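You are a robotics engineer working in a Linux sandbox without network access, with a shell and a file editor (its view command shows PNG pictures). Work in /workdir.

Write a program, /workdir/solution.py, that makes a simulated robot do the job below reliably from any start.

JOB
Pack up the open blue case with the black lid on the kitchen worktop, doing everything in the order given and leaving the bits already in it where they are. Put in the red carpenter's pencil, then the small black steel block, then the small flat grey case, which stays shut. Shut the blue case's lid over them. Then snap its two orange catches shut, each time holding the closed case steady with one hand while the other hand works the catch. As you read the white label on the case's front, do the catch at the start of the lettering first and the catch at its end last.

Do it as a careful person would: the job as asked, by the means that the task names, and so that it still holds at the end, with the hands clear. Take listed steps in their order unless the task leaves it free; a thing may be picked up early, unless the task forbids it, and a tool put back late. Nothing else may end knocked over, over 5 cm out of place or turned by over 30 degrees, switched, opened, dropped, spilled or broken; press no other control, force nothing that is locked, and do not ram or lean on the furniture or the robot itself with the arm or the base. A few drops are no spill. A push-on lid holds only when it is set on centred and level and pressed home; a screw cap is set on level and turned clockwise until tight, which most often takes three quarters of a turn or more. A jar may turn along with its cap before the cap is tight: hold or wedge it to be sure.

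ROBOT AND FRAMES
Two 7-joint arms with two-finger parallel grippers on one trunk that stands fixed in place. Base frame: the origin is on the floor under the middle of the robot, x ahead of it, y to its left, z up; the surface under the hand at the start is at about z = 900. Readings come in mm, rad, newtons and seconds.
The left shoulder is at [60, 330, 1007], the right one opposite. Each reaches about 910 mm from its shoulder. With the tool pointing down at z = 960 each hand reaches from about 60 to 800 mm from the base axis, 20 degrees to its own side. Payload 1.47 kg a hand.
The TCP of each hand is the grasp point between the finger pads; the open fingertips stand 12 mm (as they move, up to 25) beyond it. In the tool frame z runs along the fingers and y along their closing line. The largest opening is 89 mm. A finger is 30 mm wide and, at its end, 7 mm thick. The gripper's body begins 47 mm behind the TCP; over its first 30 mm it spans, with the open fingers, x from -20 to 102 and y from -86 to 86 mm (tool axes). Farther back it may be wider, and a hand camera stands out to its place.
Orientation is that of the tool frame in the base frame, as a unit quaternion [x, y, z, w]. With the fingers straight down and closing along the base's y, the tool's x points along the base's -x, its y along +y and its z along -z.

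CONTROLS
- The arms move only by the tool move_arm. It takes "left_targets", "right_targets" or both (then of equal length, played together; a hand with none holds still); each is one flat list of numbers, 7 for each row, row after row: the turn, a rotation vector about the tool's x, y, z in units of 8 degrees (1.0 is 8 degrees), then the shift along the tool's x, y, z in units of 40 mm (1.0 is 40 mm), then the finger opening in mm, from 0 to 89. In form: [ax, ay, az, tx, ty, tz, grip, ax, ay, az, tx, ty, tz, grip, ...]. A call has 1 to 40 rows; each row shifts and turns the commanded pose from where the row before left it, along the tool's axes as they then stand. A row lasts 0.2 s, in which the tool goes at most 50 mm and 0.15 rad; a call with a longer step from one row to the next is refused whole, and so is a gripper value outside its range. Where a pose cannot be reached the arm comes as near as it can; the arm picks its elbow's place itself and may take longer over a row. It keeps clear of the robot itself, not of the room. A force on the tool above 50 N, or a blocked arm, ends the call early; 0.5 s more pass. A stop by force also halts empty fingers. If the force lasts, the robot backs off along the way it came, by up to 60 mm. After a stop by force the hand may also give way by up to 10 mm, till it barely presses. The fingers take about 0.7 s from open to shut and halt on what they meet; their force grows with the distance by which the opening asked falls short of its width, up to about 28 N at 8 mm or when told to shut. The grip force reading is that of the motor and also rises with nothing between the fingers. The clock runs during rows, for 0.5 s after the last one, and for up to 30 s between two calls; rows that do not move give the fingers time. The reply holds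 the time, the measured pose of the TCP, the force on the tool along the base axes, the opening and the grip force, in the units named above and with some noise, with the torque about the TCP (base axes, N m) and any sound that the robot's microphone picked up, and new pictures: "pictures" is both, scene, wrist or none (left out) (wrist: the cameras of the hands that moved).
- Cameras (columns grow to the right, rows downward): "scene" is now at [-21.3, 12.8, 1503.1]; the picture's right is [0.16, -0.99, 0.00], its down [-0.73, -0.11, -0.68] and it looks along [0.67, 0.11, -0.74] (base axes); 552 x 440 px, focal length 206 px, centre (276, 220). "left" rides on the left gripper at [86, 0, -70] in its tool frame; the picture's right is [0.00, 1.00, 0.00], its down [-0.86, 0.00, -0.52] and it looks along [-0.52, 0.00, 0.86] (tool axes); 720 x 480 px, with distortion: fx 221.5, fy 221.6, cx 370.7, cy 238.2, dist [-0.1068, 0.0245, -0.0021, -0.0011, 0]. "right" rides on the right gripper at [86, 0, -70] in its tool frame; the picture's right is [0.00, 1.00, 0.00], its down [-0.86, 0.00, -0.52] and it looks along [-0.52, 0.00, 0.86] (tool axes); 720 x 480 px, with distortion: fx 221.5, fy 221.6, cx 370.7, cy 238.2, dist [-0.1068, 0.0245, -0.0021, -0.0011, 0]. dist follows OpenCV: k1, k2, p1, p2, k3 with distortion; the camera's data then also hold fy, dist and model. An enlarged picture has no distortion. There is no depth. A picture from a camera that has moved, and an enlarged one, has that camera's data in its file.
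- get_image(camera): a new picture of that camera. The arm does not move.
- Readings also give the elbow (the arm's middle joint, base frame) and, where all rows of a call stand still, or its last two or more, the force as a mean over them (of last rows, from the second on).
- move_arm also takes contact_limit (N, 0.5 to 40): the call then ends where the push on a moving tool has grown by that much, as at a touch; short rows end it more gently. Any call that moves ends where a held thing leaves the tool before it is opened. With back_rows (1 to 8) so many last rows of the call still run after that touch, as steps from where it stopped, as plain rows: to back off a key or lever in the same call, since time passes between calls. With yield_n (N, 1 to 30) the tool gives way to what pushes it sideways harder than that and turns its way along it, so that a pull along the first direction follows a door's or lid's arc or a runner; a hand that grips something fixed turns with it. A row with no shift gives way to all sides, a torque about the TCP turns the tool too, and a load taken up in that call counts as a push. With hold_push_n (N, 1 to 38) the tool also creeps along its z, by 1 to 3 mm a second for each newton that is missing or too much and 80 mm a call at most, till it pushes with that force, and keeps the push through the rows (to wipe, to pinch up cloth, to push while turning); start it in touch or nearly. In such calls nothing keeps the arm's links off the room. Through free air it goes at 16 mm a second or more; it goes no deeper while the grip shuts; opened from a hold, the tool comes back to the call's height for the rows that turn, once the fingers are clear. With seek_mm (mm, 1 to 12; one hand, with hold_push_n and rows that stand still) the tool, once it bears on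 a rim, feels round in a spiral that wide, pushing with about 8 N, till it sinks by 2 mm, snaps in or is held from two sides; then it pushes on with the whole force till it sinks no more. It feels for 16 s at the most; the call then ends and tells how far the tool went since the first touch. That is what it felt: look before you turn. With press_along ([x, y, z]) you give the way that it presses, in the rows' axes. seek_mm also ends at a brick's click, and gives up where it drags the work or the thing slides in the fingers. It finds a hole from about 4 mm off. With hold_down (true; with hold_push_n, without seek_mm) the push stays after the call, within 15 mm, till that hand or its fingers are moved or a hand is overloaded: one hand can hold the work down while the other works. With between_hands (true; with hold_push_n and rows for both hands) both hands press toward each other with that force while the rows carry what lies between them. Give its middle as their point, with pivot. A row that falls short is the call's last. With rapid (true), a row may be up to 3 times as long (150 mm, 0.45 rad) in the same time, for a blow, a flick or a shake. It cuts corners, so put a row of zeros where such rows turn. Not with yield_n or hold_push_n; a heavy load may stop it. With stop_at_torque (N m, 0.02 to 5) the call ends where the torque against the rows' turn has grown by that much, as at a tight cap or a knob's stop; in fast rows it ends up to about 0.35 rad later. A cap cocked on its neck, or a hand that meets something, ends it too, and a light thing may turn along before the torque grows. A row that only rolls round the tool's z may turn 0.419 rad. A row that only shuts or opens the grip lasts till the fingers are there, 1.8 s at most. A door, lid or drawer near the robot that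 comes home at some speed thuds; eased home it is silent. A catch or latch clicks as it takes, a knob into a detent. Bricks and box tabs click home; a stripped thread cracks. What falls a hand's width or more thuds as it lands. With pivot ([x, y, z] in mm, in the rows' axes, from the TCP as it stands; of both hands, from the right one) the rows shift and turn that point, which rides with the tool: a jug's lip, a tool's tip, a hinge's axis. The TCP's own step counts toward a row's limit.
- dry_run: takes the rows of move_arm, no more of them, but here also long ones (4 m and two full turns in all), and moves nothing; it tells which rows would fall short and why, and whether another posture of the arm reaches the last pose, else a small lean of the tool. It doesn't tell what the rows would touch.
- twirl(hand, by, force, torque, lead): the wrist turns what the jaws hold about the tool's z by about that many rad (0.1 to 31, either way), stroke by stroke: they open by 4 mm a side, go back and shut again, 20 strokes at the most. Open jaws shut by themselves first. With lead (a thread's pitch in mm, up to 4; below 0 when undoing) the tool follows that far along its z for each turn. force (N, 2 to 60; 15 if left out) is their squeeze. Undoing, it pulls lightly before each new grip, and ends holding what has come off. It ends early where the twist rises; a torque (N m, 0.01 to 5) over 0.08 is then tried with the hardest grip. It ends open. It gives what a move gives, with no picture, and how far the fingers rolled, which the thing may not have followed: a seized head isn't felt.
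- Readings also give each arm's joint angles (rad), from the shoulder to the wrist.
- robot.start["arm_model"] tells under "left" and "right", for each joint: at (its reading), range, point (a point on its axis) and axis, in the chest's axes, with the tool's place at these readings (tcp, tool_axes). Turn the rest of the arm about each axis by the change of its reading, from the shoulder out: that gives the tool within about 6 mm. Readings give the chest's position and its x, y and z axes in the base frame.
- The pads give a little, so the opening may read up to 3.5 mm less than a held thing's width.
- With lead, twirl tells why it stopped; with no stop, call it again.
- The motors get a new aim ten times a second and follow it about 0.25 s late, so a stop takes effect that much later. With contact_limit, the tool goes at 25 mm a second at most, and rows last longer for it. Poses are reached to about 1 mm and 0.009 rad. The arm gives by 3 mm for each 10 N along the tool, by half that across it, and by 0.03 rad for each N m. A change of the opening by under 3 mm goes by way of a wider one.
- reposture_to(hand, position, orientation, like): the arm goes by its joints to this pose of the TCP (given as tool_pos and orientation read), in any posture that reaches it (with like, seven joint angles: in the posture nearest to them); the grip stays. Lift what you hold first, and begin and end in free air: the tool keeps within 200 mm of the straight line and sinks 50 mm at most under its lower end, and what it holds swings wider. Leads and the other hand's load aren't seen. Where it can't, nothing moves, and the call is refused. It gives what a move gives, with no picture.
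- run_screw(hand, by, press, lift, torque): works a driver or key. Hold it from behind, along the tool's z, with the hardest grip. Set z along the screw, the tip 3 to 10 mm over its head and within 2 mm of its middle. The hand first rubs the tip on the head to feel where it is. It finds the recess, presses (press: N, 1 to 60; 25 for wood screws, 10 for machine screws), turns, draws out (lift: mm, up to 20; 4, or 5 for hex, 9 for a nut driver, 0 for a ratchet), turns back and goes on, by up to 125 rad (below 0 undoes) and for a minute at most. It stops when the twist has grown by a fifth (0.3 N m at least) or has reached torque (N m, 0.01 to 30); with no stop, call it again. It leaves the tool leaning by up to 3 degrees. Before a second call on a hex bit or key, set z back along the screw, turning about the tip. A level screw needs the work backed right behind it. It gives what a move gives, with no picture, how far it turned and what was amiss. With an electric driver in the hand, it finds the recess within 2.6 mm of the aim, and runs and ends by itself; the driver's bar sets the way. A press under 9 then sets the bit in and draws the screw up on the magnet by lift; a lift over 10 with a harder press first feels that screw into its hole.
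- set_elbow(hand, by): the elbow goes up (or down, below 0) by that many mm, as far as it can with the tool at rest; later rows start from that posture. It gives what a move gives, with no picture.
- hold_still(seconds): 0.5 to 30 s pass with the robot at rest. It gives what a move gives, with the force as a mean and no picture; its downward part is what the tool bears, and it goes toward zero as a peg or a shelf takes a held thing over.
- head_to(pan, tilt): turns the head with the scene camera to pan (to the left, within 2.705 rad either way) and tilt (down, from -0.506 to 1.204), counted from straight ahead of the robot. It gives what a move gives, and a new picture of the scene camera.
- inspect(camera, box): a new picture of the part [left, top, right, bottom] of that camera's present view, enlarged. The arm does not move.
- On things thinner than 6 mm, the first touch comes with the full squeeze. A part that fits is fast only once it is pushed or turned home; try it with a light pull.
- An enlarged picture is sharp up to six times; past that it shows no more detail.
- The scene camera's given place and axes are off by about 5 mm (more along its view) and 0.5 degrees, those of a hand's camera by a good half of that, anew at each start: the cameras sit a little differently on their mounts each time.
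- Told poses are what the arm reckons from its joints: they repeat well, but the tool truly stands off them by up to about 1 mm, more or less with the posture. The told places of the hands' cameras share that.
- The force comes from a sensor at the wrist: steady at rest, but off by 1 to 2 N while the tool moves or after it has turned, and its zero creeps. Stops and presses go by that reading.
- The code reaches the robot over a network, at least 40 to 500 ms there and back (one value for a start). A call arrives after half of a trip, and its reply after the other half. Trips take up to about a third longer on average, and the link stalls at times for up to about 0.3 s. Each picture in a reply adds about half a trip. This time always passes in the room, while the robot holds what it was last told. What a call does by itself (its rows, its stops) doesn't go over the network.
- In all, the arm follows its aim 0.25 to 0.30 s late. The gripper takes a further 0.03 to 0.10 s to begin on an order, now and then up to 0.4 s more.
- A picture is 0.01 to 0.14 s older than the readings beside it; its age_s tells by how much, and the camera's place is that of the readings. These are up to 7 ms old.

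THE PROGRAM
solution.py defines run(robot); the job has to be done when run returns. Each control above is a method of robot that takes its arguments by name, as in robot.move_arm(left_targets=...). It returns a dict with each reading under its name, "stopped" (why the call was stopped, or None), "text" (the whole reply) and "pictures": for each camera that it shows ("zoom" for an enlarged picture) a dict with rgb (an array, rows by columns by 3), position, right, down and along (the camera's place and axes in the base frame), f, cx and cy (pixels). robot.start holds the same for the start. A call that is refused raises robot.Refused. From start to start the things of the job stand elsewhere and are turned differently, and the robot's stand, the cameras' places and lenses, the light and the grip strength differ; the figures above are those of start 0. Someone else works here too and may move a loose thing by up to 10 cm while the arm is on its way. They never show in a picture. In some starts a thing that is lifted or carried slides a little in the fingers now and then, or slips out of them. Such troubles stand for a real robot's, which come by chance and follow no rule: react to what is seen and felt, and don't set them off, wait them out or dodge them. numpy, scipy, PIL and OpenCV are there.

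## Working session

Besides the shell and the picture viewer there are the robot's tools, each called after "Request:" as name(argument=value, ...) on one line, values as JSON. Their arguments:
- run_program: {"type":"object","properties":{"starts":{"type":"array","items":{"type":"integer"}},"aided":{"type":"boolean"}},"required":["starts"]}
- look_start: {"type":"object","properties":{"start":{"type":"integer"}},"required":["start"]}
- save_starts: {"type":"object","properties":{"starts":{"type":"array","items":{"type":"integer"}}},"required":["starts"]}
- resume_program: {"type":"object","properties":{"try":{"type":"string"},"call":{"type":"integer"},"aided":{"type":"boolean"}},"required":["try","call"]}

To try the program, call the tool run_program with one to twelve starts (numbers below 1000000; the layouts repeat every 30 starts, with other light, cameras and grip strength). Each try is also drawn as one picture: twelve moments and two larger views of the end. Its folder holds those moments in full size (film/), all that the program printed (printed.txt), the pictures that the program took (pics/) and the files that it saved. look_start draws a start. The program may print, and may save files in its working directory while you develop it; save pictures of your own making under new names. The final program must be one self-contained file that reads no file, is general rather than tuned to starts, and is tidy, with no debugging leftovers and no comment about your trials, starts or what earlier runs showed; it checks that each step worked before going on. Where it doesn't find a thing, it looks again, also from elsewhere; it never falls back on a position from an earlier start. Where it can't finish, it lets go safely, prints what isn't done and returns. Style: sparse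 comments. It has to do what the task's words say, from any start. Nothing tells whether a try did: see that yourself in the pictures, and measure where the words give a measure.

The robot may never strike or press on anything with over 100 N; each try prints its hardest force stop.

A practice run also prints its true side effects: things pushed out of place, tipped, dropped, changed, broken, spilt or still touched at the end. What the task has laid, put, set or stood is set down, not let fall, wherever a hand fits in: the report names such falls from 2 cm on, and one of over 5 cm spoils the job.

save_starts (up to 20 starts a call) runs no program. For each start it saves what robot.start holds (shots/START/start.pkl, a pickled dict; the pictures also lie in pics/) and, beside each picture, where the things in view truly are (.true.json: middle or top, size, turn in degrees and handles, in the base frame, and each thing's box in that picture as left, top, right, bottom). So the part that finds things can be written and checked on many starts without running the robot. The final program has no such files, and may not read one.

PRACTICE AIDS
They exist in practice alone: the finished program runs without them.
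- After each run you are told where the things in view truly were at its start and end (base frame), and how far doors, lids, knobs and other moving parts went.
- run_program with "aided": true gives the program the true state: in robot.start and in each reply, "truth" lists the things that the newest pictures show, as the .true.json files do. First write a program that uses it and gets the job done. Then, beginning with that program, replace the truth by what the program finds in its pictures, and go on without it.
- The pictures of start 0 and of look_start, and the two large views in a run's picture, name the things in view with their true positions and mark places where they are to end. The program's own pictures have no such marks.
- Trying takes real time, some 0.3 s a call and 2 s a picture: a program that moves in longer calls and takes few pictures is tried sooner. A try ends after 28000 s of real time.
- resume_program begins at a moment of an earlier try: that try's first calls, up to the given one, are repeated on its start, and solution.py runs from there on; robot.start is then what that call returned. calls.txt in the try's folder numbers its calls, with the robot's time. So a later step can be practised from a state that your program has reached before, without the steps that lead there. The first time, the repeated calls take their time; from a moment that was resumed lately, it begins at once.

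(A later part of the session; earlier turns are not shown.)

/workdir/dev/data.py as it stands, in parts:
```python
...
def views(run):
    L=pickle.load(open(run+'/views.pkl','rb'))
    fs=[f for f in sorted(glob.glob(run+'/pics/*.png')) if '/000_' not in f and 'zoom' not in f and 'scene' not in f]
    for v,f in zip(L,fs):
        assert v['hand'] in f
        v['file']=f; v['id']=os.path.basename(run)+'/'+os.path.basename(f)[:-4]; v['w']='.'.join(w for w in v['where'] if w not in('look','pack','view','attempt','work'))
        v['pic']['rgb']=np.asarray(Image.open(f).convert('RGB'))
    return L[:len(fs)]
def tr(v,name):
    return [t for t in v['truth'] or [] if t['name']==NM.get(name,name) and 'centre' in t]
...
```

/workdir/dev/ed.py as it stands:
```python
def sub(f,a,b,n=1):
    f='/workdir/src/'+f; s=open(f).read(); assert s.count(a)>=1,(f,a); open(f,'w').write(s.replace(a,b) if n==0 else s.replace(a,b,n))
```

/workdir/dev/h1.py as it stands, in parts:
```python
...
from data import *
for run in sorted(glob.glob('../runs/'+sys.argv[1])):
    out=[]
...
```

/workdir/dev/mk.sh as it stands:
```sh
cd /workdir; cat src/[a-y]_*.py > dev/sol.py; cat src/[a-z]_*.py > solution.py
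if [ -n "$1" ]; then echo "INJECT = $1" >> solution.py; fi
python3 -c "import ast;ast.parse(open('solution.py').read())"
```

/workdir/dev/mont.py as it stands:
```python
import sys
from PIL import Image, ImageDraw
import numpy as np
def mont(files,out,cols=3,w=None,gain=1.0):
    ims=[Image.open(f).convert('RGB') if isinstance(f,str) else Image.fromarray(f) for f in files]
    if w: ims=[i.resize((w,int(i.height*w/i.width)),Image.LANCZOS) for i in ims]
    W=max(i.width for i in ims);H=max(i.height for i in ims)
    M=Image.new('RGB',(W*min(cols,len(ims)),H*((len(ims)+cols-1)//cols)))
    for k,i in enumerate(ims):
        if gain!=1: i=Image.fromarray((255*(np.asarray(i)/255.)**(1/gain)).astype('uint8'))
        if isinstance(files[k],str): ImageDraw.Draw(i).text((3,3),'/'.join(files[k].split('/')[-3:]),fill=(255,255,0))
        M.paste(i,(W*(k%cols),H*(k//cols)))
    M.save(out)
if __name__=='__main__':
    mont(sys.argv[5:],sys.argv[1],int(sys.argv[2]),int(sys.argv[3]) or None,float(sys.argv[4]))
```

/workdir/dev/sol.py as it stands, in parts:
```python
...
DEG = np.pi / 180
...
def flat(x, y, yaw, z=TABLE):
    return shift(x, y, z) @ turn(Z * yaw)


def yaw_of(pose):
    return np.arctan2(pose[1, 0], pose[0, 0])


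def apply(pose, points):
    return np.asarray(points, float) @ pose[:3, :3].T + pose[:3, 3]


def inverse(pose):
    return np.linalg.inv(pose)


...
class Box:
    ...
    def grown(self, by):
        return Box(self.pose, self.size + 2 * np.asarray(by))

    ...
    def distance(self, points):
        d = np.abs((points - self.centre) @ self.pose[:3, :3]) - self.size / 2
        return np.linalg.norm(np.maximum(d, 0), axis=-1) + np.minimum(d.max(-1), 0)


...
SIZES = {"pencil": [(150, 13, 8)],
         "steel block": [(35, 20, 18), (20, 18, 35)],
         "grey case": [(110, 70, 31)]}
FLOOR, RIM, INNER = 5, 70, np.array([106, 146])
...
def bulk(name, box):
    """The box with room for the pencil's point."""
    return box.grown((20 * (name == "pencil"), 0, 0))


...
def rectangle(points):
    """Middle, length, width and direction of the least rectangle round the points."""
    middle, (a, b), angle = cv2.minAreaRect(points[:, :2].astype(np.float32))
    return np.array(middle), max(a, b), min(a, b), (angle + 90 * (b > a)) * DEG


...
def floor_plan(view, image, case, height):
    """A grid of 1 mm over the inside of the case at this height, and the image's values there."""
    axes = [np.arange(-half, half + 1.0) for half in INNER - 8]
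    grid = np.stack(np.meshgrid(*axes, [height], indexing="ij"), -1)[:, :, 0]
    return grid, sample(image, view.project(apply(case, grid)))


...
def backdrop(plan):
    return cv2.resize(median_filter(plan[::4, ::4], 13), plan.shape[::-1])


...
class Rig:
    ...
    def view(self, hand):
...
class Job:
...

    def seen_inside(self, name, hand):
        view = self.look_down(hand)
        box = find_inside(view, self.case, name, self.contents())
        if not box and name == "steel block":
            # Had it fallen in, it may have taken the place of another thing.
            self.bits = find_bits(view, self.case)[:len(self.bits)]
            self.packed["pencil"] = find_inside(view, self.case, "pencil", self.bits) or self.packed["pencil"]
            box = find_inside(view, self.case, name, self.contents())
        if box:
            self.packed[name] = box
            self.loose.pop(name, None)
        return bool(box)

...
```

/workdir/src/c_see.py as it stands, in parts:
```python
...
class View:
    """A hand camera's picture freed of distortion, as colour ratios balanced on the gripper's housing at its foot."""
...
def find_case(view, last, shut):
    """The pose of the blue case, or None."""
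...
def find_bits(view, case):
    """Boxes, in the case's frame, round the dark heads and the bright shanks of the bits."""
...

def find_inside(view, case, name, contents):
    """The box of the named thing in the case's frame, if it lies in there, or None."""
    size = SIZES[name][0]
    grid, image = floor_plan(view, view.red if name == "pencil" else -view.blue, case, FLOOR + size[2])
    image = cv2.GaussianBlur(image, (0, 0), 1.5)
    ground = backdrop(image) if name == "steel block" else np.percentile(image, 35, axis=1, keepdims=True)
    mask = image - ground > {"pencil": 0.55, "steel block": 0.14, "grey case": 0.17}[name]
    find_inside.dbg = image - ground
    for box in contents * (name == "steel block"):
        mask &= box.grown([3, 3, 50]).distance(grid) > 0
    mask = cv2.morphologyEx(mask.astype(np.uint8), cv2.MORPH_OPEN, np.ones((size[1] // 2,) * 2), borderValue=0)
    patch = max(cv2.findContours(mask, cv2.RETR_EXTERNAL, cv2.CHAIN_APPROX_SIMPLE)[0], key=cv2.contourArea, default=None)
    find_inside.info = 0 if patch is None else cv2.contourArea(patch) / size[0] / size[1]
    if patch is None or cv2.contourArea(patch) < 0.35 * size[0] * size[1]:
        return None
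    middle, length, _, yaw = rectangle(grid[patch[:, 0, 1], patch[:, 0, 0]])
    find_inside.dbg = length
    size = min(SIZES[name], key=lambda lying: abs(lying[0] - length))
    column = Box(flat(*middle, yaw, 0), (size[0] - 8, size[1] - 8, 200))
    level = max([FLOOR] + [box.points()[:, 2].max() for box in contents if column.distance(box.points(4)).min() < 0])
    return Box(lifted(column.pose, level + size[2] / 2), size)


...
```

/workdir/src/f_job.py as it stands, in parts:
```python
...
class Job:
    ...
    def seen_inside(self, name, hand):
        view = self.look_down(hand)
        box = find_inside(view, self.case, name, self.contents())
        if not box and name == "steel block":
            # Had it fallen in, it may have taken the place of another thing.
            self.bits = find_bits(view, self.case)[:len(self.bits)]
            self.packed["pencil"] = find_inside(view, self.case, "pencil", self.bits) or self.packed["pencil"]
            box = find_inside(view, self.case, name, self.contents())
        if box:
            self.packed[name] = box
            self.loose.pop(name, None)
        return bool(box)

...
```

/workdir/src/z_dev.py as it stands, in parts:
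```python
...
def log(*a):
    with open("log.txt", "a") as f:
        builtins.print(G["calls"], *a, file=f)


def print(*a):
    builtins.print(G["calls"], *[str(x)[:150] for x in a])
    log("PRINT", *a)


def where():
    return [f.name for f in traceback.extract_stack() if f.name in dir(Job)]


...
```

Request:
run_program(starts=[65,37,40,41,44,52], aided=true)

```text
start 65: the program ran to its end; ended at 303 s after 149 calls; force stops 0; side effects: none; picture: runs/019_start65/film.png
truly, at the start (base frame, mm): carpenter pencil middle [403.0, 272.0, 904.0], turned 164.0 degrees; boring bit case top [472.0, 0.0, 905.0], turned -90.0 degrees; steel spacer middle [444.0, -371.0, 909.0], turned -19.0 degrees; driver bit case middle [482.0, -270.0, 911.0], turned -90.0 degrees; boring bit case lid middle [594.0, 0.0, 1085.0], turned to 95.0 degrees (shut 0.0, open 105.0); boring bit case middle [472.0, 0.0, 935.0], turned -90.0 degrees; left case catch middle [340.0, 96.0, 966.0], turned to 45.0 degrees (shut 0.0, open 80.0); right case catch middle [340.0, -96.0, 966.0], turned to 45.0 degrees (shut 0.0, open 80.0); boring bit middle [416.0, -61.0, 916.0], turned -92.0 degrees; boring bit middle [417.0, 59.0, 916.0], turned -86.0 degrees; driver bit case catch middle [445.0, -270.0, 928.0], turned to -0.0 degrees (shut 0.0, open 80.0); boring bit middle [472.0, -60.0, 916.0], turned -92.0 degrees; work glove middle [693.0, -249.0, 1463.0]; boring bit middle [472.0, 59.0, 916.0], turned -88.0 degrees
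truly, at the end (base frame, mm): boring bit case lid middle [472.0, 0.0, 977.0], turned to -0.0 degrees (shut 0.0, open 105.0); boring bit case middle [473.0, 0.0, 935.0], turned -90.0 degrees; left case catch middle [359.0, 96.0, 973.0], turned to -0.0 degrees (shut 0.0, open 80.0); right case catch middle [359.0, -96.0, 973.0], turned to 0.1 degrees (shut 0.0, open 80.0); screw clamp middle [649.0, 288.0, 1471.0], turned -90.0 degrees; clamp pad middle [678.0, 288.0, 1455.0], slid to 0.1 (shut -12.0, open 8.0); clamp arm middle [641.0, 288.0, 1499.0], slid to 0.0 (shut -31.0, open 55.0)
truly, parts that move: boring bit case lid turns from 0 (shut) to 105 (open) degrees: 95 at the start, -0 to 95.1 on the way, -0 at the end; left case catch turns from 0 (shut) to 80 (open) degrees: 45 at the start, 0 to 45.1 on the way, -0 at the end; right case catch turns from 0 (shut) to 80 (open) degrees: 45 at the start, 0.1 to 45.2 on the way, 0.1 at the end; driver bit case catch turns from 0 (shut) to 80 (open) degrees: -0 at the start, -0 to -0 on the way, -0 at the end; driver bit case lid turns from 0 (shut) to 105 (open) degrees: -0 at the start, -0 to -0 on the way, -0 at the end; clamp pad slides from -12 (shut) to 8 (open) mm: 0.1 at the start, 0.1 to 0.1 on the way, 0.1 at the end; clamp arm slides from -31 (shut) to 55 (open) mm: 0 at the start, 0 to 0 on the way, 0 at the end
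36 the fingers missed the steel block
50 the right hand was stopped: INJECTED
66 the right hand was stopped: INJECTED
148 The case is packed and latched.

start 37: the program ran to its end; ended at 317 s after 181 calls; force stops 0; side effects: grey case was dropped, not set down; driver bit case was let fall 7 cm into its place; picture: runs/019_start37/film.png
truly, at the start (base frame, mm): carpenter pencil middle [570.0, 364.0, 904.0], turned -28.0 degrees; boring bit case top [491.0, 50.0, 905.0], turned -90.0 degrees; steel spacer middle [435.0, -152.0, 909.0], turned -1.0 degrees; driver bit case middle [499.0, -328.0, 911.0], turned -77.0 degrees; boring bit case lid middle [613.0, 50.0, 1085.0], turned to 95.0 degrees (shut 0.0, open 105.0); boring bit case middle [491.0, 50.0, 935.0], turned -90.0 degrees; left case catch middle [359.0, 146.0, 966.0], turned to 45.0 degrees (shut 0.0, open 80.0); right case catch middle [359.0, -46.0, 966.0], turned to 45.0 degrees (shut 0.0, open 80.0); boring bit middle [435.0, -11.0, 916.0], turned -92.0 degrees; boring bit middle [436.0, 109.0, 916.0], turned -86.0 degrees; boring bit middle [491.0, -10.0, 916.0], turned -92.0 degrees
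truly, at the end (base frame, mm): carpenter pencil middle [521.0, 34.0, 909.0], turned -90.0 degrees; boring bit case top [493.0, 50.0, 905.0], turned -90.0 degrees; steel spacer middle [439.0, 167.0, 922.0], turned 35.0 degrees; driver bit case middle [475.0, 3.0, 951.0], turned -180.0 degrees; boring bit case lid middle [494.0, 50.0, 997.0], turned to 10.5 degrees (shut 0.0, open 105.0); boring bit case middle [493.0, 50.0, 935.0], turned -90.0 degrees; left case catch middle [361.0, 146.0, 966.0], turned to 45.1 degrees (shut 0.0, open 80.0); right case catch middle [361.0, -46.0, 966.0], turned to 45.1 degrees (shut 0.0, open 80.0); boring bit middle [438.0, 109.0, 916.0], turned -86.0 degrees; screw clamp middle [699.0, 338.0, 1471.0], turned -90.0 degrees; boring bit middle [492.0, 109.0, 916.0], turned -88.0 degrees; boring bit middle [547.0, 109.0, 916.0], turned -91.0 degrees
truly, parts that move: boring bit case lid turns from 0 (shut) to 105 (open) degrees: 95 at the start, 10.5 to 95 on the way, 10.5 at the end; left case catch turns from 0 (shut) to 80 (open) degrees: 45 at the start, 45 to 45.1 on the way, 45.1 at the end; right case catch turns from 0 (shut) to 80 (open) degrees: 45 at the start, 45 to 45.1 on the way, 45.1 at the end; driver bit case catch turns from 0 (shut) to 80 (open) degrees: -0 at the start, -0 to 0.2 on the way, 0 at the end; driver bit case lid turns from 0 (shut) to 105 (open) degrees: -0 at the start, -0 to 0.1 on the way, 0.1 at the end
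53 the right hand was stopped: INJECTED
71 the right hand was stopped: INJECTED
107 the blue case was not seen
119 the blue case was not seen
131 the blue case was not seen
143 the blue case was not seen
155 the blue case was not seen
167 the blue case was not seen
179 the blue case was not seen
180 Not done: shut the lid, snap the left catch, snap the right catch

start 40: the program ran to its end; ended at 371 s after 170 calls; force stops 0; side effects: none; picture: runs/019_start40/film.png
truly, at the start (base frame, mm): carpenter pencil middle [707.0, 164.0, 904.0], turned 152.0 degrees; boring bit case top [640.0, -135.0, 905.0], turned -90.0 degrees; steel spacer middle [450.0, -485.0, 909.0], turned 105.0 degrees; driver bit case middle [629.0, -416.0, 911.0], turned -106.0 degrees; boring bit case lid middle [762.0, -135.0, 1085.0], turned to 95.0 degrees (shut 0.0, open 105.0); boring bit case middle [640.0, -135.0, 935.0], turned -90.0 degrees; left case catch middle [508.0, -39.0, 966.0], turned to 45.0 degrees (shut 0.0, open 80.0); right case catch middle [508.0, -231.0, 966.0], turned to 45.0 degrees (shut 0.0, open 80.0)
truly, at the end (base frame, mm): boring bit case lid middle [640.0, -135.0, 977.0], turned to -0.0 degrees (shut 0.0, open 105.0); boring bit case middle [641.0, -135.0, 935.0], turned -90.0 degrees; left case catch middle [527.0, -39.0, 973.0], turned to -0.0 degrees (shut 0.0, open 80.0); right case catch middle [527.0, -231.0, 973.0], turned to 0.1 degrees (shut 0.0, open 80.0); screw clamp middle [699.0, 288.0, 1471.0], turned -90.0 degrees
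truly, parts that move: boring bit case lid turns from 0 (shut) to 105 (open) degrees: 95 at the start, -0 to 95.1 on the way, -0 at the end; left case catch turns from 0 (shut) to 80 (open) degrees: 45 at the start, 0 to 45.2 on the way, -0 at the end; right case catch turns from 0 (shut) to 80 (open) degrees: 45 at the start, 0.1 to 45.2 on the way, 0.1 at the end; driver bit case catch turns from 0 (shut) to 80 (open) degrees: -0 at the start, -0 to -0 on the way, -0 at the end; driver bit case lid turns from 0 (shut) to 105 (open) degrees: -0 at the start, -0 to -0 on the way, -0 at the end
37 the fingers missed the steel block
50 targets must be a list of 7 to 280 entries
89 the right hand was stopped: INJECTED
168 The case is packed and latched.

start 41: the program ran to its end; ended at 685 s after 237 calls; force stops 0; side effects: none; picture: runs/019_start41/film.png
truly, at the start (base frame, mm): carpenter pencil middle [481.0, 286.0, 904.0], turned -41.0 degrees; boring bit case top [590.0, -57.0, 905.0], turned -90.0 degrees; steel spacer middle [692.0, -296.0, 909.0], turned 122.0 degrees; driver bit case middle [619.0, -279.0, 911.0], turned -86.0 degrees; boring bit case lid middle [712.0, -57.0, 1085.0], turned to 95.0 degrees (shut 0.0, open 105.0); boring bit case middle [590.0, -57.0, 935.0], turned -90.0 degrees; left case catch middle [458.0, 39.0, 966.0], turned to 45.0 degrees (shut 0.0, open 80.0); right case catch middle [458.0, -153.0, 966.0], turned to 45.0 degrees (shut 0.0, open 80.0); screw clamp middle [649.0, 288.0, 1471.0], turned -90.0 degrees; work glove middle [693.0, -249.0, 1463.0]
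truly, at the end (base frame, mm): carpenter pencil middle [561.0, -72.0, 909.0], turned -90.0 degrees; boring bit case top [590.0, -57.0, 905.0], turned -90.0 degrees; steel spacer middle [577.0, 19.0, 923.0], turned -179.0 degrees; driver bit case middle [619.0, -279.0, 911.0], turned -86.0 degrees; boring bit case lid middle [712.0, -57.0, 1085.0], turned to 95.1 degrees (shut 0.0, open 105.0); boring bit case middle [590.0, -57.0, 935.0], turned -90.0 degrees; left case catch middle [458.0, 39.0, 966.0], turned to 45.0 degrees (shut 0.0, open 80.0); right case catch middle [458.0, -153.0, 966.0], turned to 45.0 degrees (shut 0.0, open 80.0); driver bit case catch middle [582.0, -282.0, 928.0], turned to -0.0 degrees (shut 0.0, open 80.0); driver bit case lid middle [619.0, -279.0, 929.0], turned to -0.0 degrees (shut 0.0, open 105.0); screw clamp middle [649.0, 288.0, 1471.0], turned -90.0 degrees; boring bit middle [534.0, -118.0, 916.0], turned -92.0 degrees; boring bit middle [590.0, -117.0, 916.0], turned -92.0 degrees; screw clamp middle [649.0, 642.0, 1476.0], turned -90.0 degrees; dishwasher start button middle [343.0, -208.0, 780.0], slid to -0.0 (shut 0.0, open 4.0); boring bit middle [646.0, -119.0, 916.0], turned -91.0 degrees
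truly, parts that move: boring bit case lid turns from 0 (shut) to 105 (open) degrees: 95 at the start, 95 to 95.1 on the way, 95.1 at the end; left case catch turns from 0 (shut) to 80 (open) degrees: 45 at the start, 45 to 45 on the way, 45 at the end; right case catch turns from 0 (shut) to 80 (open) degrees: 45 at the start, 45 to 45 on the way, 45 at the end; driver bit case catch turns from 0 (shut) to 80 (open) degrees: -0 at the start, -0 to -0 on the way, -0 at the end; driver bit case lid turns from 0 (shut) to 105 (open) degrees: -0 at the start, -0 to -0 on the way, -0 at the end; dishwasher start button slides from 0 (shut) to 4 (open) mm: -0 at the start, -0 to -0 on the way, -0 at the end
36 the fingers missed the steel block
50 the right hand was stopped: INJECTED
90 the steel block was not found
126 the steel block was not found
162 the steel block was not found
199 the steel block was not found
235 the steel block was not found
236 Not done: put in the steel block, put in the grey case, shut the lid, snap the left catch, snap the right catch

start 44: the program ran to its end; ended at 333 s after 138 calls; force stops 0; side effects: none; picture: runs/019_start44/film.png
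truly, at the start (base frame, mm): carpenter pencil middle [662.0, 259.0, 904.0], turned -176.0 degrees; boring bit case top [540.0, 12.0, 905.0], turned -90.0 degrees; steel spacer middle [470.0, -204.0, 909.0], turned -32.0 degrees; driver bit case middle [563.0, -325.0, 911.0], turned -80.0 degrees; boring bit case lid middle [662.0, 12.0, 1085.0], turned to 95.0 degrees (shut 0.0, open 105.0); boring bit case middle [540.0, 12.0, 935.0], turned -90.0 degrees; left case catch middle [408.0, 108.0, 966.0], turned to 45.0 degrees (shut 0.0, open 80.0); right case catch middle [408.0, -84.0, 966.0], turned to 45.0 degrees (shut 0.0, open 80.0); work glove middle [643.0, -199.0, 1463.0]; screw clamp middle [599.0, 338.0, 1471.0], turned -90.0 degrees; clamp arm middle [591.0, 338.0, 1499.0], slid to 0.0 (shut -31.0, open 55.0); boring bit middle [485.0, 71.0, 916.0], turned -86.0 degrees; boring bit middle [484.0, -49.0, 916.0], turned -92.0 degrees
truly, at the end (base frame, mm): boring bit case lid middle [540.0, 12.0, 977.0], turned to -0.0 degrees (shut 0.0, open 105.0); boring bit case middle [541.0, 12.0, 935.0], turned -90.0 degrees; left case catch middle [427.0, 108.0, 973.0], turned to -0.0 degrees (shut 0.0, open 80.0); right case catch middle [427.0, -84.0, 973.0], turned to 0.0 degrees (shut 0.0, open 80.0); screw clamp middle [599.0, 338.0, 1471.0], turned -90.0 degrees; clamp arm middle [591.0, 338.0, 1499.0], slid to 0.0 (shut -31.0, open 55.0); screw clamp middle [599.0, 692.0, 1476.0], turned -90.0 degrees
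truly, parts that move: boring bit case lid turns from 0 (shut) to 105 (open) degrees: 95 at the start, -0 to 95.1 on the way, -0 at the end; left case catch turns from 0 (shut) to 80 (open) degrees: 45 at the start, 0 to 45.2 on the way, -0 at the end; right case catch turns from 0 (shut) to 80 (open) degrees: 45 at the start, 0 to 45.3 on the way, 0 at the end; clamp arm slides from -31 (shut) to 55 (open) mm: 0 at the start, 0 to 0 on the way, 0 at the end; driver bit case catch turns from 0 (shut) to 80 (open) degrees: -0 at the start, -0 to 0.1 on the way, -0 at the end; driver bit case lid turns from 0 (shut) to 105 (open) degrees: -0 at the start, -0 to -0 on the way, -0 at the end; dishwasher start button slides from 0 (shut) to 4 (open) mm: -0 at the start, -0 to -0 on the way, -0 at the end
38 the right hand was stopped: INJECTED
57 the right hand was stopped: INJECTED
137 The case is packed and latched.

start 52: the program ran to its end; ended at 337 s after 148 calls; force stops 0; side effects: none; picture: runs/019_start52/film.png
truly, at the start (base frame, mm): carpenter pencil middle [411.0, 339.0, 904.0], turned 52.0 degrees; boring bit case top [640.0, 158.0, 905.0], turned -90.0 degrees; steel spacer middle [405.0, -48.0, 909.0], turned -35.0 degrees; driver bit case middle [636.0, -204.0, 911.0], turned -59.0 degrees; boring bit case lid middle [762.0, 158.0, 1085.0], turned to 95.0 degrees (shut 0.0, open 105.0); boring bit case middle [640.0, 158.0, 935.0], turned -90.0 degrees; left case catch middle [508.0, 254.0, 966.0], turned to 45.0 degrees (shut 0.0, open 80.0); right case catch middle [508.0, 62.0, 966.0], turned to 45.0 degrees (shut 0.0, open 80.0)
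truly, at the end (base frame, mm): boring bit case lid middle [640.0, 158.0, 977.0], turned to -0.0 degrees (shut 0.0, open 105.0); boring bit case middle [641.0, 158.0, 935.0], turned -90.0 degrees; left case catch middle [527.0, 254.0, 973.0], turned to -0.0 degrees (shut 0.0, open 80.0); right case catch middle [527.0, 62.0, 973.0], turned to 0.0 degrees (shut 0.0, open 80.0); screw clamp middle [699.0, 338.0, 1471.0], turned -90.0 degrees
truly, parts that move: boring bit case lid turns from 0 (shut) to 105 (open) degrees: 95 at the start, -0 to 95.1 on the way, -0 at the end; left case catch turns from 0 (shut) to 80 (open) degrees: 45 at the start, 0 to 45.2 on the way, -0 at the end; right case catch turns from 0 (shut) to 80 (open) degrees: 45 at the start, 0 to 45.2 on the way, 0 at the end; driver bit case catch turns from 0 (shut) to 80 (open) degrees: -0 at the start, -0 to 0.1 on the way, -0 at the end; driver bit case lid turns from 0 (shut) to 105 (open) degrees: -0 at the start, -0 to -0 on the way, -0 at the end; dishwasher start button slides from 0 (shut) to 4 (open) mm: -0 at the start, -0 to -0 on the way, -0 at the end
47 the right hand was stopped: INJECTED
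66 the right hand was stopped: INJECTED
147 The case is packed and latched.
```

```bash
cd /workdir/dev; cat > /tmp/e.py <<'EOF'
from ed import sub
sub('c_see.py', '''    find_inside.dbg = image - ground
    for box in contents * (name == "steel block"):
        mask &= box.grown([3, 3, 50]).distance(grid) > 0
    mask = cv2.morphologyEx(mask.astype(np.uint8), cv2.MORPH_OPEN, np.ones((size[1] // 2,) * 2), borderValue=0)
''', '''    find_inside.dbg2 = image - ground
    for box in contents:
        if name == "steel block" and box.size[1] > 10:
            mask &= box.grown([3, 3, 50]).distance(grid) > 0
    disc = cv2.getStructuringElement(cv2.MORPH_ELLIPSE, (least_width, least_width))
    mask = cv2.morphologyEx(mask.astype(np.uint8), cv2.MORPH_OPEN, disc, borderValue=0)
    find_inside.dbg3 = mask
''')
sub('c_see.py', '''    mask = image - ground > {"pencil": 0.55, "steel block": 0.14, "grey case": 0.17}[name]
''', '''    least_contrast, least_width = {"pencil": (0.55, 7), "steel block": (0.14, 15), "grey case": (0.17, 37)}[name]
    mask = image - ground > least_contrast
''')
EOF
PYTHONPATH=. python3 /tmp/e.py; sh mk.sh; export OMP_NUM_THREADS=1; cat > h2.py <<'EOF'
import sys
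from data import *
ims=[]
for run in sorted(glob.glob('../runs/'+sys.argv[1])):
  out=[]
  if not os.path.exists(run+'/views.pkl'): continue
  for v in views(run):
    if 'seen_inside' in v['w'] and len(v['packed'])==1:
        T=v['tool']; w=View(v['pic'],T[:3,:3]@np.median(v['offsets'] or [np.zeros(3)],0))
        p=Box(*v['packed']['pencil'])
        r=find_inside(w,v['case'],'steel block',b0+[bulk('pencil',p)]); k=''
        if not r:
            b=find_bits(w,v['case'])[:12]; p=find_inside(w,v['case'],'pencil',b) or p
            r=find_inside(w,v['case'],'steel block',b+[bulk('pencil',p)]); k='*'
        t=tr(v,'steel block'); e=np.linalg.norm((apply(v['case'],r.centre)-t[0]['centre'])[:2]) if r and t else -1
        isin=bool(t) and (np.abs(apply(inverse(v['case']),t[0]['centre'])[:2])<INNER).all()
        bad=bool(r)!=isin or e>8
        out.append('!!'*int(bad)+k+(f"{find_inside.info:.2f}L{find_inside.dbg:.0f}e{e:.0f}" if r else '-'))
        if bad or run.endswith('019_start41') and len(out)<3:
            im=np.dstack([np.clip(find_inside.dbg2*400+80,0,255).astype(np.uint8)]*3); im[find_inside.dbg3>0,0]=0
            ims.append(im[::-1,::-1])
    elif 'survey.look_down' in v['w']:
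        T=v['tool']; w=View(v['pic'],T[:3,:3]@np.median(v['offsets'] or [np.zeros(3)],0)); b0=find_bits(w,find_case(w,v['case'],False))
  print(run[8:].replace('_start','_'),*out,end=' | ')
ims=(ims+[ims[0]*0]*5)[:min(15,(len(ims)+4)//5*5)]
cv2.imwrite('m.png',np.vstack([np.hstack(ims[i:i+5]) for i in range(0,len(ims),5)]))
EOF
python3 h2.py '01[1-9]_*'
```

```text
011_15 *- 1.07L36e2 | 011_16 !!*- | 011_22 *- *- *- | 011_23 0.94L35e2 | 011_28 1.19L37e1 | 011_8 *- 0.74L34e2 | 012_1 1.12L38e1 | 012_13 *- 0.97L34e2 | 012_15 1.14L37e2 | 012_20 1.08L37e2 | 012_22 1.25L34e6 | 012_23 *- 1.13L39e1 | 013_33 *- 0.63L33e1 | 013_34 0.98L37e0 | 013_35 1.34L49e3 | 013_36 1.05L37e1 | 013_37 *- 1.00L36e2 | 013_40 1.02L34e2 | 013_41 *- 0.97L37e2 | 013_42 0.91L35e1 | 013_44 0.95L34e2 | 013_52 1.15L46e6 | 014_42 0.90L33e0 | 014_77 *- 1.43L58e2 | 014_78 0.95L39e4 | 014_79 0.88L34e1 | 014_81 0.99L36e0 | 014_84 1.01L40e4 | 014_85 0.95L36e1 | 014_86 1.06L40e3 | 014_87 1.09L37e3 | 014_89 0.98L35e1 | 016_109 *- 1.03L36e1 | 016_111 *- 0.93L42e4 | 016_61 0.71L34e3 | 016_64 *- *- *- *- *- *- | 016_65 *- *- *- *- *- | 016_72 *- *- *- *- *- *- | 017_64 !!1.14L48e64 !!1.15L50e64 !!1.26L53e64 !!1.35L56e67 !!1.42L58e67 | 017_65 0.87L36e2 | 017_72 *- *- *- *- *- | 018_33 *- 0.99L36e2 | 018_34 1.12L46e7 | 018_35 1.51L52e2 | 018_36 1.03L42e1 | 019_37 *- !!0.50L22e8 | 019_40 1.03L36e3 | 019_41 !!0.73L28e9 !!0.67L26e11 !!0.63L25e11 !!0.65L25e11 !!0.69L26e11 | 019_44 0.95L35e1 | 019_52 0.85L35e3 | 019_65 1.00L37e1 | 
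```

View /workdir/dev/m.png

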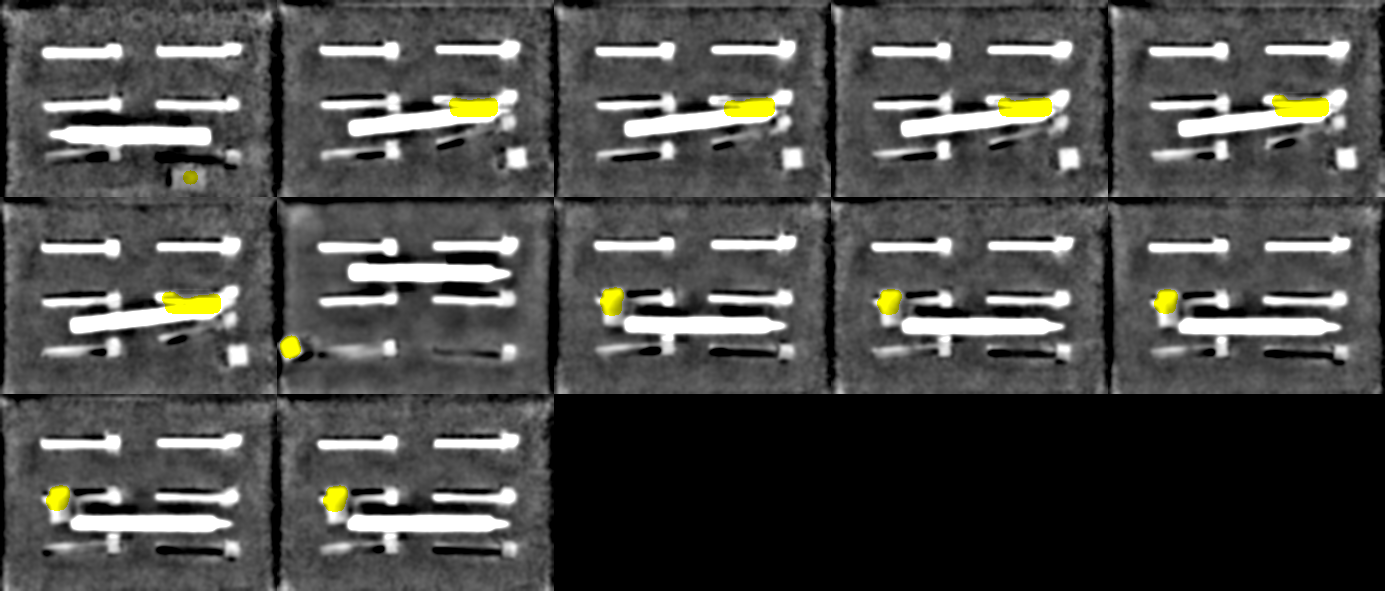

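```bash
cd /workdir/dev; export OMP_NUM_THREADS=1; cat > h3.py <<'EOF'
import sys
from data import *
D=[]
for run in sorted(glob.glob('../runs/'+sys.argv[1])):
  if not os.path.exists(run+'/views.pkl'): continue
  for v in views(run):
    if 'seen_inside' in v['w'] and len(v['packed'])==1:
        T=v['tool']; w=View(v['pic'],T[:3,:3]@np.median(v['offsets'] or [np.zeros(3)],0))
        t=tr(v,'steel block'); c=apply(inverse(v['case']),t[0]['centre']) if t else None
        if c is not None and not (np.abs(c[:2])<INNER).all(): c=None
        P=np.dstack([floor_plan(w,w.log[...,k],v['case'],FLOOR+18)[1] for k in range(3)])
        D.append(dict(id=run[8:].replace('_start','_'),P=P,c=c,yaw=t and t[0]['yaw']*DEG-yaw_of(v['case']),b0=[(b.pose,b.size) for b in b0],b1=[(b.pose,b.size) for b in find_bits(w,v['case'])],p=v['packed']['pencil'],grid=floor_plan(w,w.red,v['case'],23)[0].astype(np.float32)))
    elif 'survey.look_down' in v['w']:
        T=v['tool']; w=View(v['pic'],T[:3,:3]@np.median(v['offsets'] or [np.zeros(3)],0)); b0=find_bits(w,find_case(w,v['case'],False))
pickle.dump(D,open('/tmp/floors.pkl','wb'))
A=[];S=[];ims=[]
for d in D:
    if d['c'] is None: continue
    R=d['P']-np.dstack([backdrop(np.ascontiguousarray(d['P'][...,k])) for k in range(3)])
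    m=Box(flat(*d['c'][:2],d['yaw'],23),(24,12,50)).distance(d['grid'])<0
    A.append(np.median(R[m],0))
    for b in d['b0'][1::2]: S.append(np.median(R[Box(*b).grown([-8,-3,50]).distance(d['grid'])<0],0))
    if len(ims)==0 or d['id']!=last: ims.append(np.clip(R[::-1,::-1,::-1]*120+100,0,255).astype(np.uint8))
    last=d['id']
np.set_printoptions(precision=2)
for X_ in (np.array(A),np.array(S)): print(np.percentile(np.c_[X_,X_[:,0]-X_[:,2],X_[:,0]-X_[:,1]],[0,5,25,50,75,95,100],axis=0).T)
ims=ims[:40]; cv2.imwrite('m.png',cv2.resize(np.vstack([np.hstack(ims[i:i+8]) for i in range(0,40,8)]),None,fx=.72,fy=.72,interpolation=cv2.INTER_AREA))
EOF
python3 h3.py '01[1-9]_*'
```

```text
[[ 0.12  0.16  0.26  0.31  0.38  0.45  0.54]
 [-0.02  0.03  0.07  0.12  0.2   0.29  0.32]
 [-0.3  -0.16 -0.08 -0.04  0.02  0.09  0.17]
 [ 0.19  0.24  0.3   0.33  0.37  0.49  0.54]
 [ 0.1   0.1   0.14  0.16  0.2   0.29  0.32]]
[[-0.46 -0.04  0.4   0.88  1.36  1.7   2.11]
 [-0.19  0.03  0.43  0.71  1.09  1.43  1.75]
 [-0.1   0.08  0.42  0.63  0.86  1.14  1.45]
 [-0.64 -0.44  0.    0.3   0.48  0.7   0.86]
 [-0.42 -0.21  0.02  0.14  0.23  0.35  0.76]]
```

View /workdir/dev/m.png

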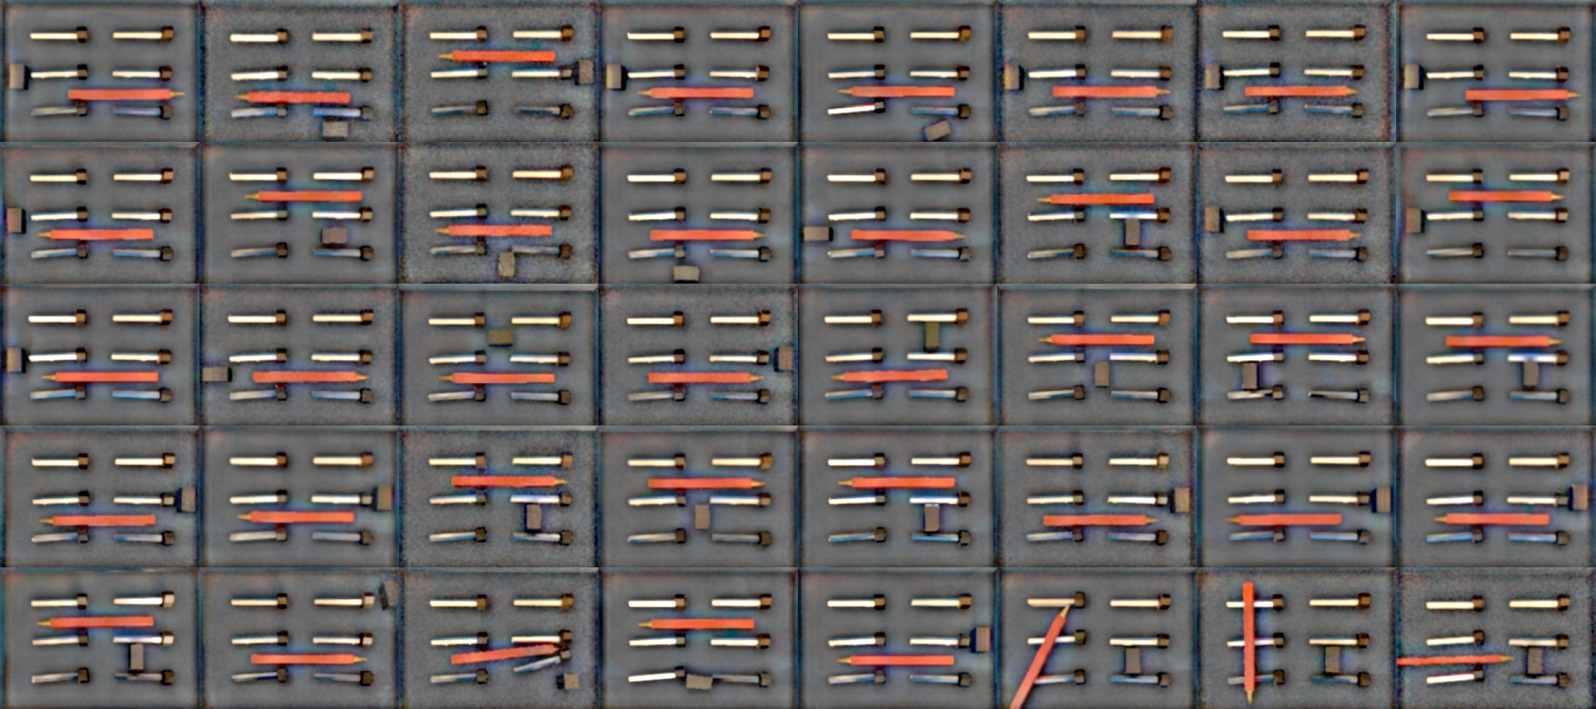

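```bash
cd /workdir/dev; cat > /tmp/e.py <<'EOF'
from ed import sub
s=open('/workdir/src/c_see.py').read()
a=s.index('def find_inside'); b=s.index('    patch = max(cv2.findContours')
s=s[:a]+'''def find_inside(view, case, name, contents):
    """The box of the named thing in the case's frame, if it lies in there, or None."""
    size = SIZES[name][0]
    grid, image = floor_plan(view, view.red if name == "pencil" else -view.blue, case, FLOOR + size[2])
    image = cv2.GaussianBlur(image, (0, 0), 1.5)
    if name == "steel block":
        shine = cv2.GaussianBlur(floor_plan(view, view.log[..., 0], case, FLOOR + size[2])[1], (0, 0), 1.5)
        mask = (image - backdrop(image) > 0.13) & (cv2.dilate(shine - backdrop(shine), np.ones((5, 5))) < 0.75)
        for head in [box for box in contents if box.size[2] > size[2]]:
            mask &= head.grown([3, 3, 50]).distance(grid) > 0
    else:
        mask = image - np.percentile(image, 35, axis=1, keepdims=True) > (0.55 if name == "pencil" else 0.17)
    disc = cv2.getStructuringElement(cv2.MORPH_ELLIPSE, (size[1] // 2 + 1,) * 2)
    mask = cv2.morphologyEx(mask.astype(np.uint8), cv2.MORPH_OPEN, disc, borderValue=0)
    find_inside.dbg2, find_inside.dbg3 = image - backdrop(image), mask
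'''+s[b:]
open('/workdir/src/c_see.py','w').write(s)
sub('f_job.py','''            # Had it fallen in, it may have taken the place of another thing.
''','''            # If it fell in, it may have pushed a bit aside and lie in its place.
''')
sub('f_job.py','''            self.packed["pencil"] = find_inside(view, self.case, "pencil", self.bits) or self.packed["pencil"]
''','')
EOF
PYTHONPATH=. python3 /tmp/e.py; sh mk.sh; export OMP_NUM_THREADS=1; sed -i "s/if r else '-'))/if r else f'-{find_inside.info:.2f}'))/" h2.py; python3 h2.py '01[1-9]_*'
```

```text
011_15 *-0.00 1.12L37e2 | 011_16 0.60L31e1 | 011_22 *-0.00 *-0.00 *-0.00 | 011_23 0.98L35e2 | 011_28 1.22L37e1 | 011_8 *-0.00 0.82L35e1 | 012_1 1.16L38e1 | 012_13 *-0.00 1.04L35e2 | 012_15 1.18L38e2 | 012_20 1.12L37e2 | 012_22 1.31L34e6 | 012_23 *-0.00 1.27L43e3 | 013_33 *-0.00 0.70L35e1 | 013_34 1.03L38e0 | 013_35 1.37L48e4 | 013_36 1.09L37e1 | 013_37 *-0.29 1.09L38e2 | 013_40 1.10L35e2 | 013_41 *-0.00 1.03L37e2 | 013_42 0.94L35e2 | 013_44 1.00L36e2 | 013_52 0.89L38e3 | 014_42 0.96L34e0 | 014_77 *-0.16 1.01L43e1 | 014_78 1.10L45e6 | 014_79 0.93L35e1 | 014_81 1.04L37e0 | 014_84 0.96L37e2 | 014_85 0.99L36e1 | 014_86 1.12L41e3 | 014_87 1.17L39e4 | 014_89 1.00L35e1 | 016_109 *-0.00 1.09L36e1 | 016_111 !!0.45L30e176 1.05L49e3 | 016_61 0.95L38e5 | 016_64 *-0.00 *-0.00 *-0.00 *-0.00 *-0.00 *-0.00 | 016_65 *-0.00 *-0.15 *-0.20 *-0.00 *-0.33 | 016_72 *-0.00 *-0.00 *-0.12 *-0.00 *-0.13 *-0.00 | 017_64 *0.55L22e6 !!0.41L19e65 !!0.41L19e67 !!0.45L19e66 !!0.50L21e66 | 017_65 0.91L36e2 | 017_72 *-0.27 *-0.00 *-0.00 *-0.00 *-0.00 | 018_33 *-0.00 1.03L37e2 | 018_34 0.93L36e2 | 018_35 1.32L45e4 | 018_36 1.08L44e1 | 019_37 *-0.22 !!0.56L24e8 | 019_40 1.12L37e2 | 019_41 1.07L41e2 0.92L37e4 0.92L37e4 0.88L38e5 0.94L38e5 | 019_44 1.01L36e1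 | 019_52 0.88L35e2 | 019_65 1.03L37e1 | 
```

View /workdir/dev/m.png

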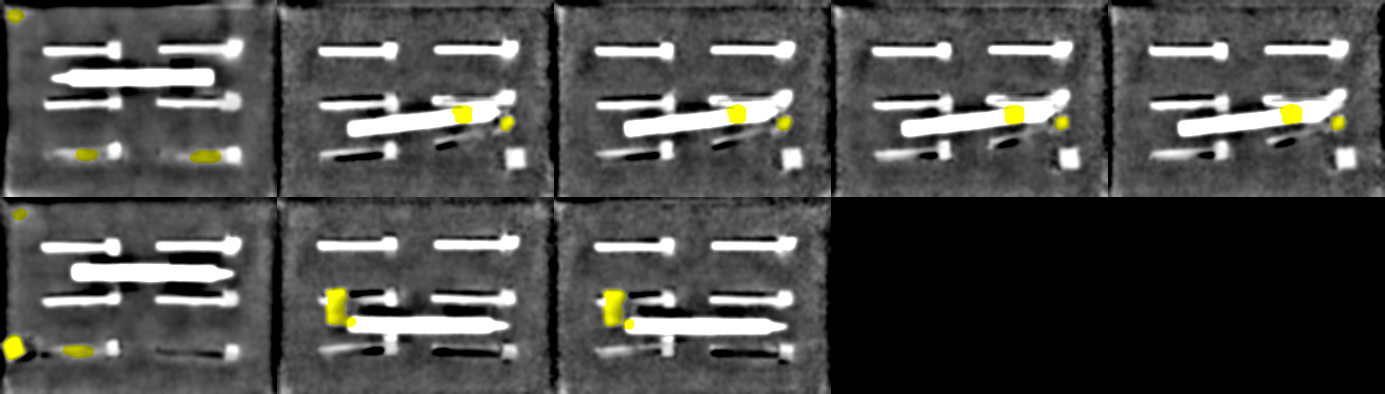

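```bash
cd /workdir/dev; export OMP_NUM_THREADS=1; cat > h4.py <<'EOF'
from data import *
D=pickle.load(open('/tmp/floors.pkl','rb'))
for d in D:
    P=d['P']; bl=lambda a:cv2.GaussianBlur(np.ascontiguousarray(a),(0,0),1.5)
    d['im']=bl(P[...,0]-P[...,2]); d['im']-=backdrop(d['im'])
    d['red']=bl(P[...,0]-P[...,1]); d['red']-=np.percentile(d['red'],35,axis=1,keepdims=True)
    d['g']=bl(P[...,1]); d['g']-=backdrop(d['g'])
    for k in('b0','b1'):
        d['h'+k]=np.all([Box(*b).grown([3,3,50]).distance(d['grid'])>0 for b in d[k][:12:2]],0)
        d['s'+k]=np.all([Box(*b).grown([3,3,50]).distance(d['grid'])>0 for b in d[k][1:12:2]],0)
def f(d,k,th,ths,tg,disc):
    m=(d['im']>np.where(d['s'+k],th,ths))&(cv2.dilate(d['red'],np.ones((9,9)))<0.55)&(cv2.dilate(d['g'],np.ones((5,5)))<tg)&d['h'+k]
    m=cv2.morphologyEx(m.astype(np.uint8),cv2.MORPH_OPEN,cv2.getStructuringElement(cv2.MORPH_ELLIPSE,(disc,disc)),borderValue=0)
    p=max(cv2.findContours(m,cv2.RETR_EXTERNAL,cv2.CHAIN_APPROX_SIMPLE)[0],key=cv2.contourArea,default=None)
    if p is None: return 0,99,0
    mid,L,_,_=rectangle(d['grid'][p[:,0,1],p[:,0,0]])
    return cv2.contourArea(p)/700,0 if d['c'] is None else np.linalg.norm(mid-d['c'][:2]),L
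np.set_printoptions(precision=2)
for th,ths,tg,disc in itertools.product((0.12,0.14),(0.14,0.2),(0.45,0.6),(11,13,15)):
    F=[max(f(d,k,th,ths,tg,disc)[0] for k in('b0','b1')) for d in D if d['c'] is None]
    T=[]
    for d in D:
        if d['c'] is not None:
            r=f(d,'b0',th,ths,tg,disc)
            if r[0]<.35: r=f(d,'b1',th,ths,tg,disc)
            T.append(r)
    T=np.array(T)
    print(th,ths,tg,disc,'false',np.sort(F)[-3:],'true',np.sort(T[:,0])[:4],'err',np.sort(T[:,1])[-4:].round(),'L',np.sort(T[:,2])[-3:].round())
EOF
python3 h4.py
```

```text
0.12 0.14 0.45 11 false [0.3  0.33 0.47] true [0.24 0.55 0.56 0.57] err [  6.   6.   7. 135.] L [45. 46. 48.]
0.12 0.14 0.45 13 false [0.27 0.28 0.41] true [0.18 0.53 0.54 0.55] err [  6.   7.   7. 135.] L [44. 45. 45.]
0.12 0.14 0.45 15 false [0.21 0.21 0.23] true [0.   0.41 0.42 0.52] err [ 7.  9. 11. 99.] L [42. 45. 45.]
0.12 0.14 0.6 11 false [0.3  0.33 0.47] true [0.55 0.56 0.57 0.57] err [6. 6. 7. 8.] L [46. 46. 48.]
0.12 0.14 0.6 13 false [0.27 0.28 0.41] true [0.53 0.54 0.55 0.55] err [6. 7. 7. 8.] L [44. 46. 46.]
0.12 0.14 0.6 15 false [0.21 0.21 0.23] true [0.52 0.52 0.53 0.53] err [6. 7. 7. 8.] L [43. 46. 46.]
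0.12 0.2 0.45 11 false [0.27 0.3  0.33] true [0.24 0.55 0.56 0.57] err [  6.   6.   7. 135.] L [44. 45. 46.]
0.12 0.2 0.45 13 false [0.25 0.27 0.28] true [0.18 0.53 0.54 0.55] err [  6.   7.   7. 135.] L [41. 44. 45.]
0.12 0.2 0.45 15 false [0.21 0.21 0.23] true [0.   0.41 0.42 0.52] err [ 7.  9. 11. 99.] L [40. 44. 44.]
0.12 0.2 0.6 11 false [0.27 0.3  0.33] true [0.55 0.56 0.57 0.57] err [6. 6. 7. 8.] L [45. 46. 46.]
0.12 0.2 0.6 13 false [0.25 0.27 0.28] true [0.53 0.54 0.55 0.55] err [6. 7. 7. 8.] L [42. 45. 46.]
0.12 0.2 0.6 15 false [0.21 0.21 0.23] true [0.52 0.52 0.53 0.53] err [6. 7. 7. 8.] L [42. 45. 45.]
0.14 0.14 0.45 11 false [0.24 0.24 0.44] true [0.12 0.38 0.53 0.54] err [ 6.  6.  6. 12.] L [44. 45. 45.]
0.14 0.14 0.45 13 false [0.17 0.18 0.22] true [0.   0.33 0.5  0.52] err [ 6.  6.  6. 99.] L [44. 45. 45.]
0.14 0.14 0.45 15 false [0 0 0] true [0.   0.21 0.21 0.29] err [10. 10. 12. 99.] L [42. 45. 45.]
0.14 0.14 0.6 11 false [0.24 0.24 0.44] true [0.38 0.53 0.54 0.54] err [6. 6. 6. 8.] L [44. 46. 46.]
0.14 0.14 0.6 13 false [0.17 0.18 0.22] true [0.33 0.5  0.52 0.52] err [6. 6. 6. 8.] L [44. 46. 46.]
0.14 0.14 0.6 15 false [0 0 0] true [0.21 0.49 0.5  0.5 ] err [6. 6. 6. 8.] L [42. 46. 46.]
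0.14 0.2 0.45 11 false [0.22 0.24 0.24] true [0.12 0.38 0.53 0.54] err [ 6.  6.  6. 12.] L [41. 45. 45.]
0.14 0.2 0.45 13 false [0.17 0.18 0.22] true [0.   0.33 0.5  0.52] err [ 6.  6.  6. 99.] L [41. 45. 45.]
0.14 0.2 0.45 15 false [0 0 0] true [0.   0.21 0.21 0.29] err [10. 10. 12. 99.] L [40. 44. 44.]
0.14 0.2 0.6 11 false [0.22 0.24 0.24] true [0.38 0.53 0.54 0.54] err [6. 6. 6. 8.] L [42. 45. 46.]
0.14 0.2 0.6 13 false [0.17 0.18 0.22] true [0.33 0.5  0.52 0.52] err [6. 6. 6. 8.] L [42. 45. 46.]
0.14 0.2 0.6 15 false [0 0 0] true [0.21 0.49 0.5  0.5 ] err [6. 6. 6. 8.] L [42. 45. 45.]
```

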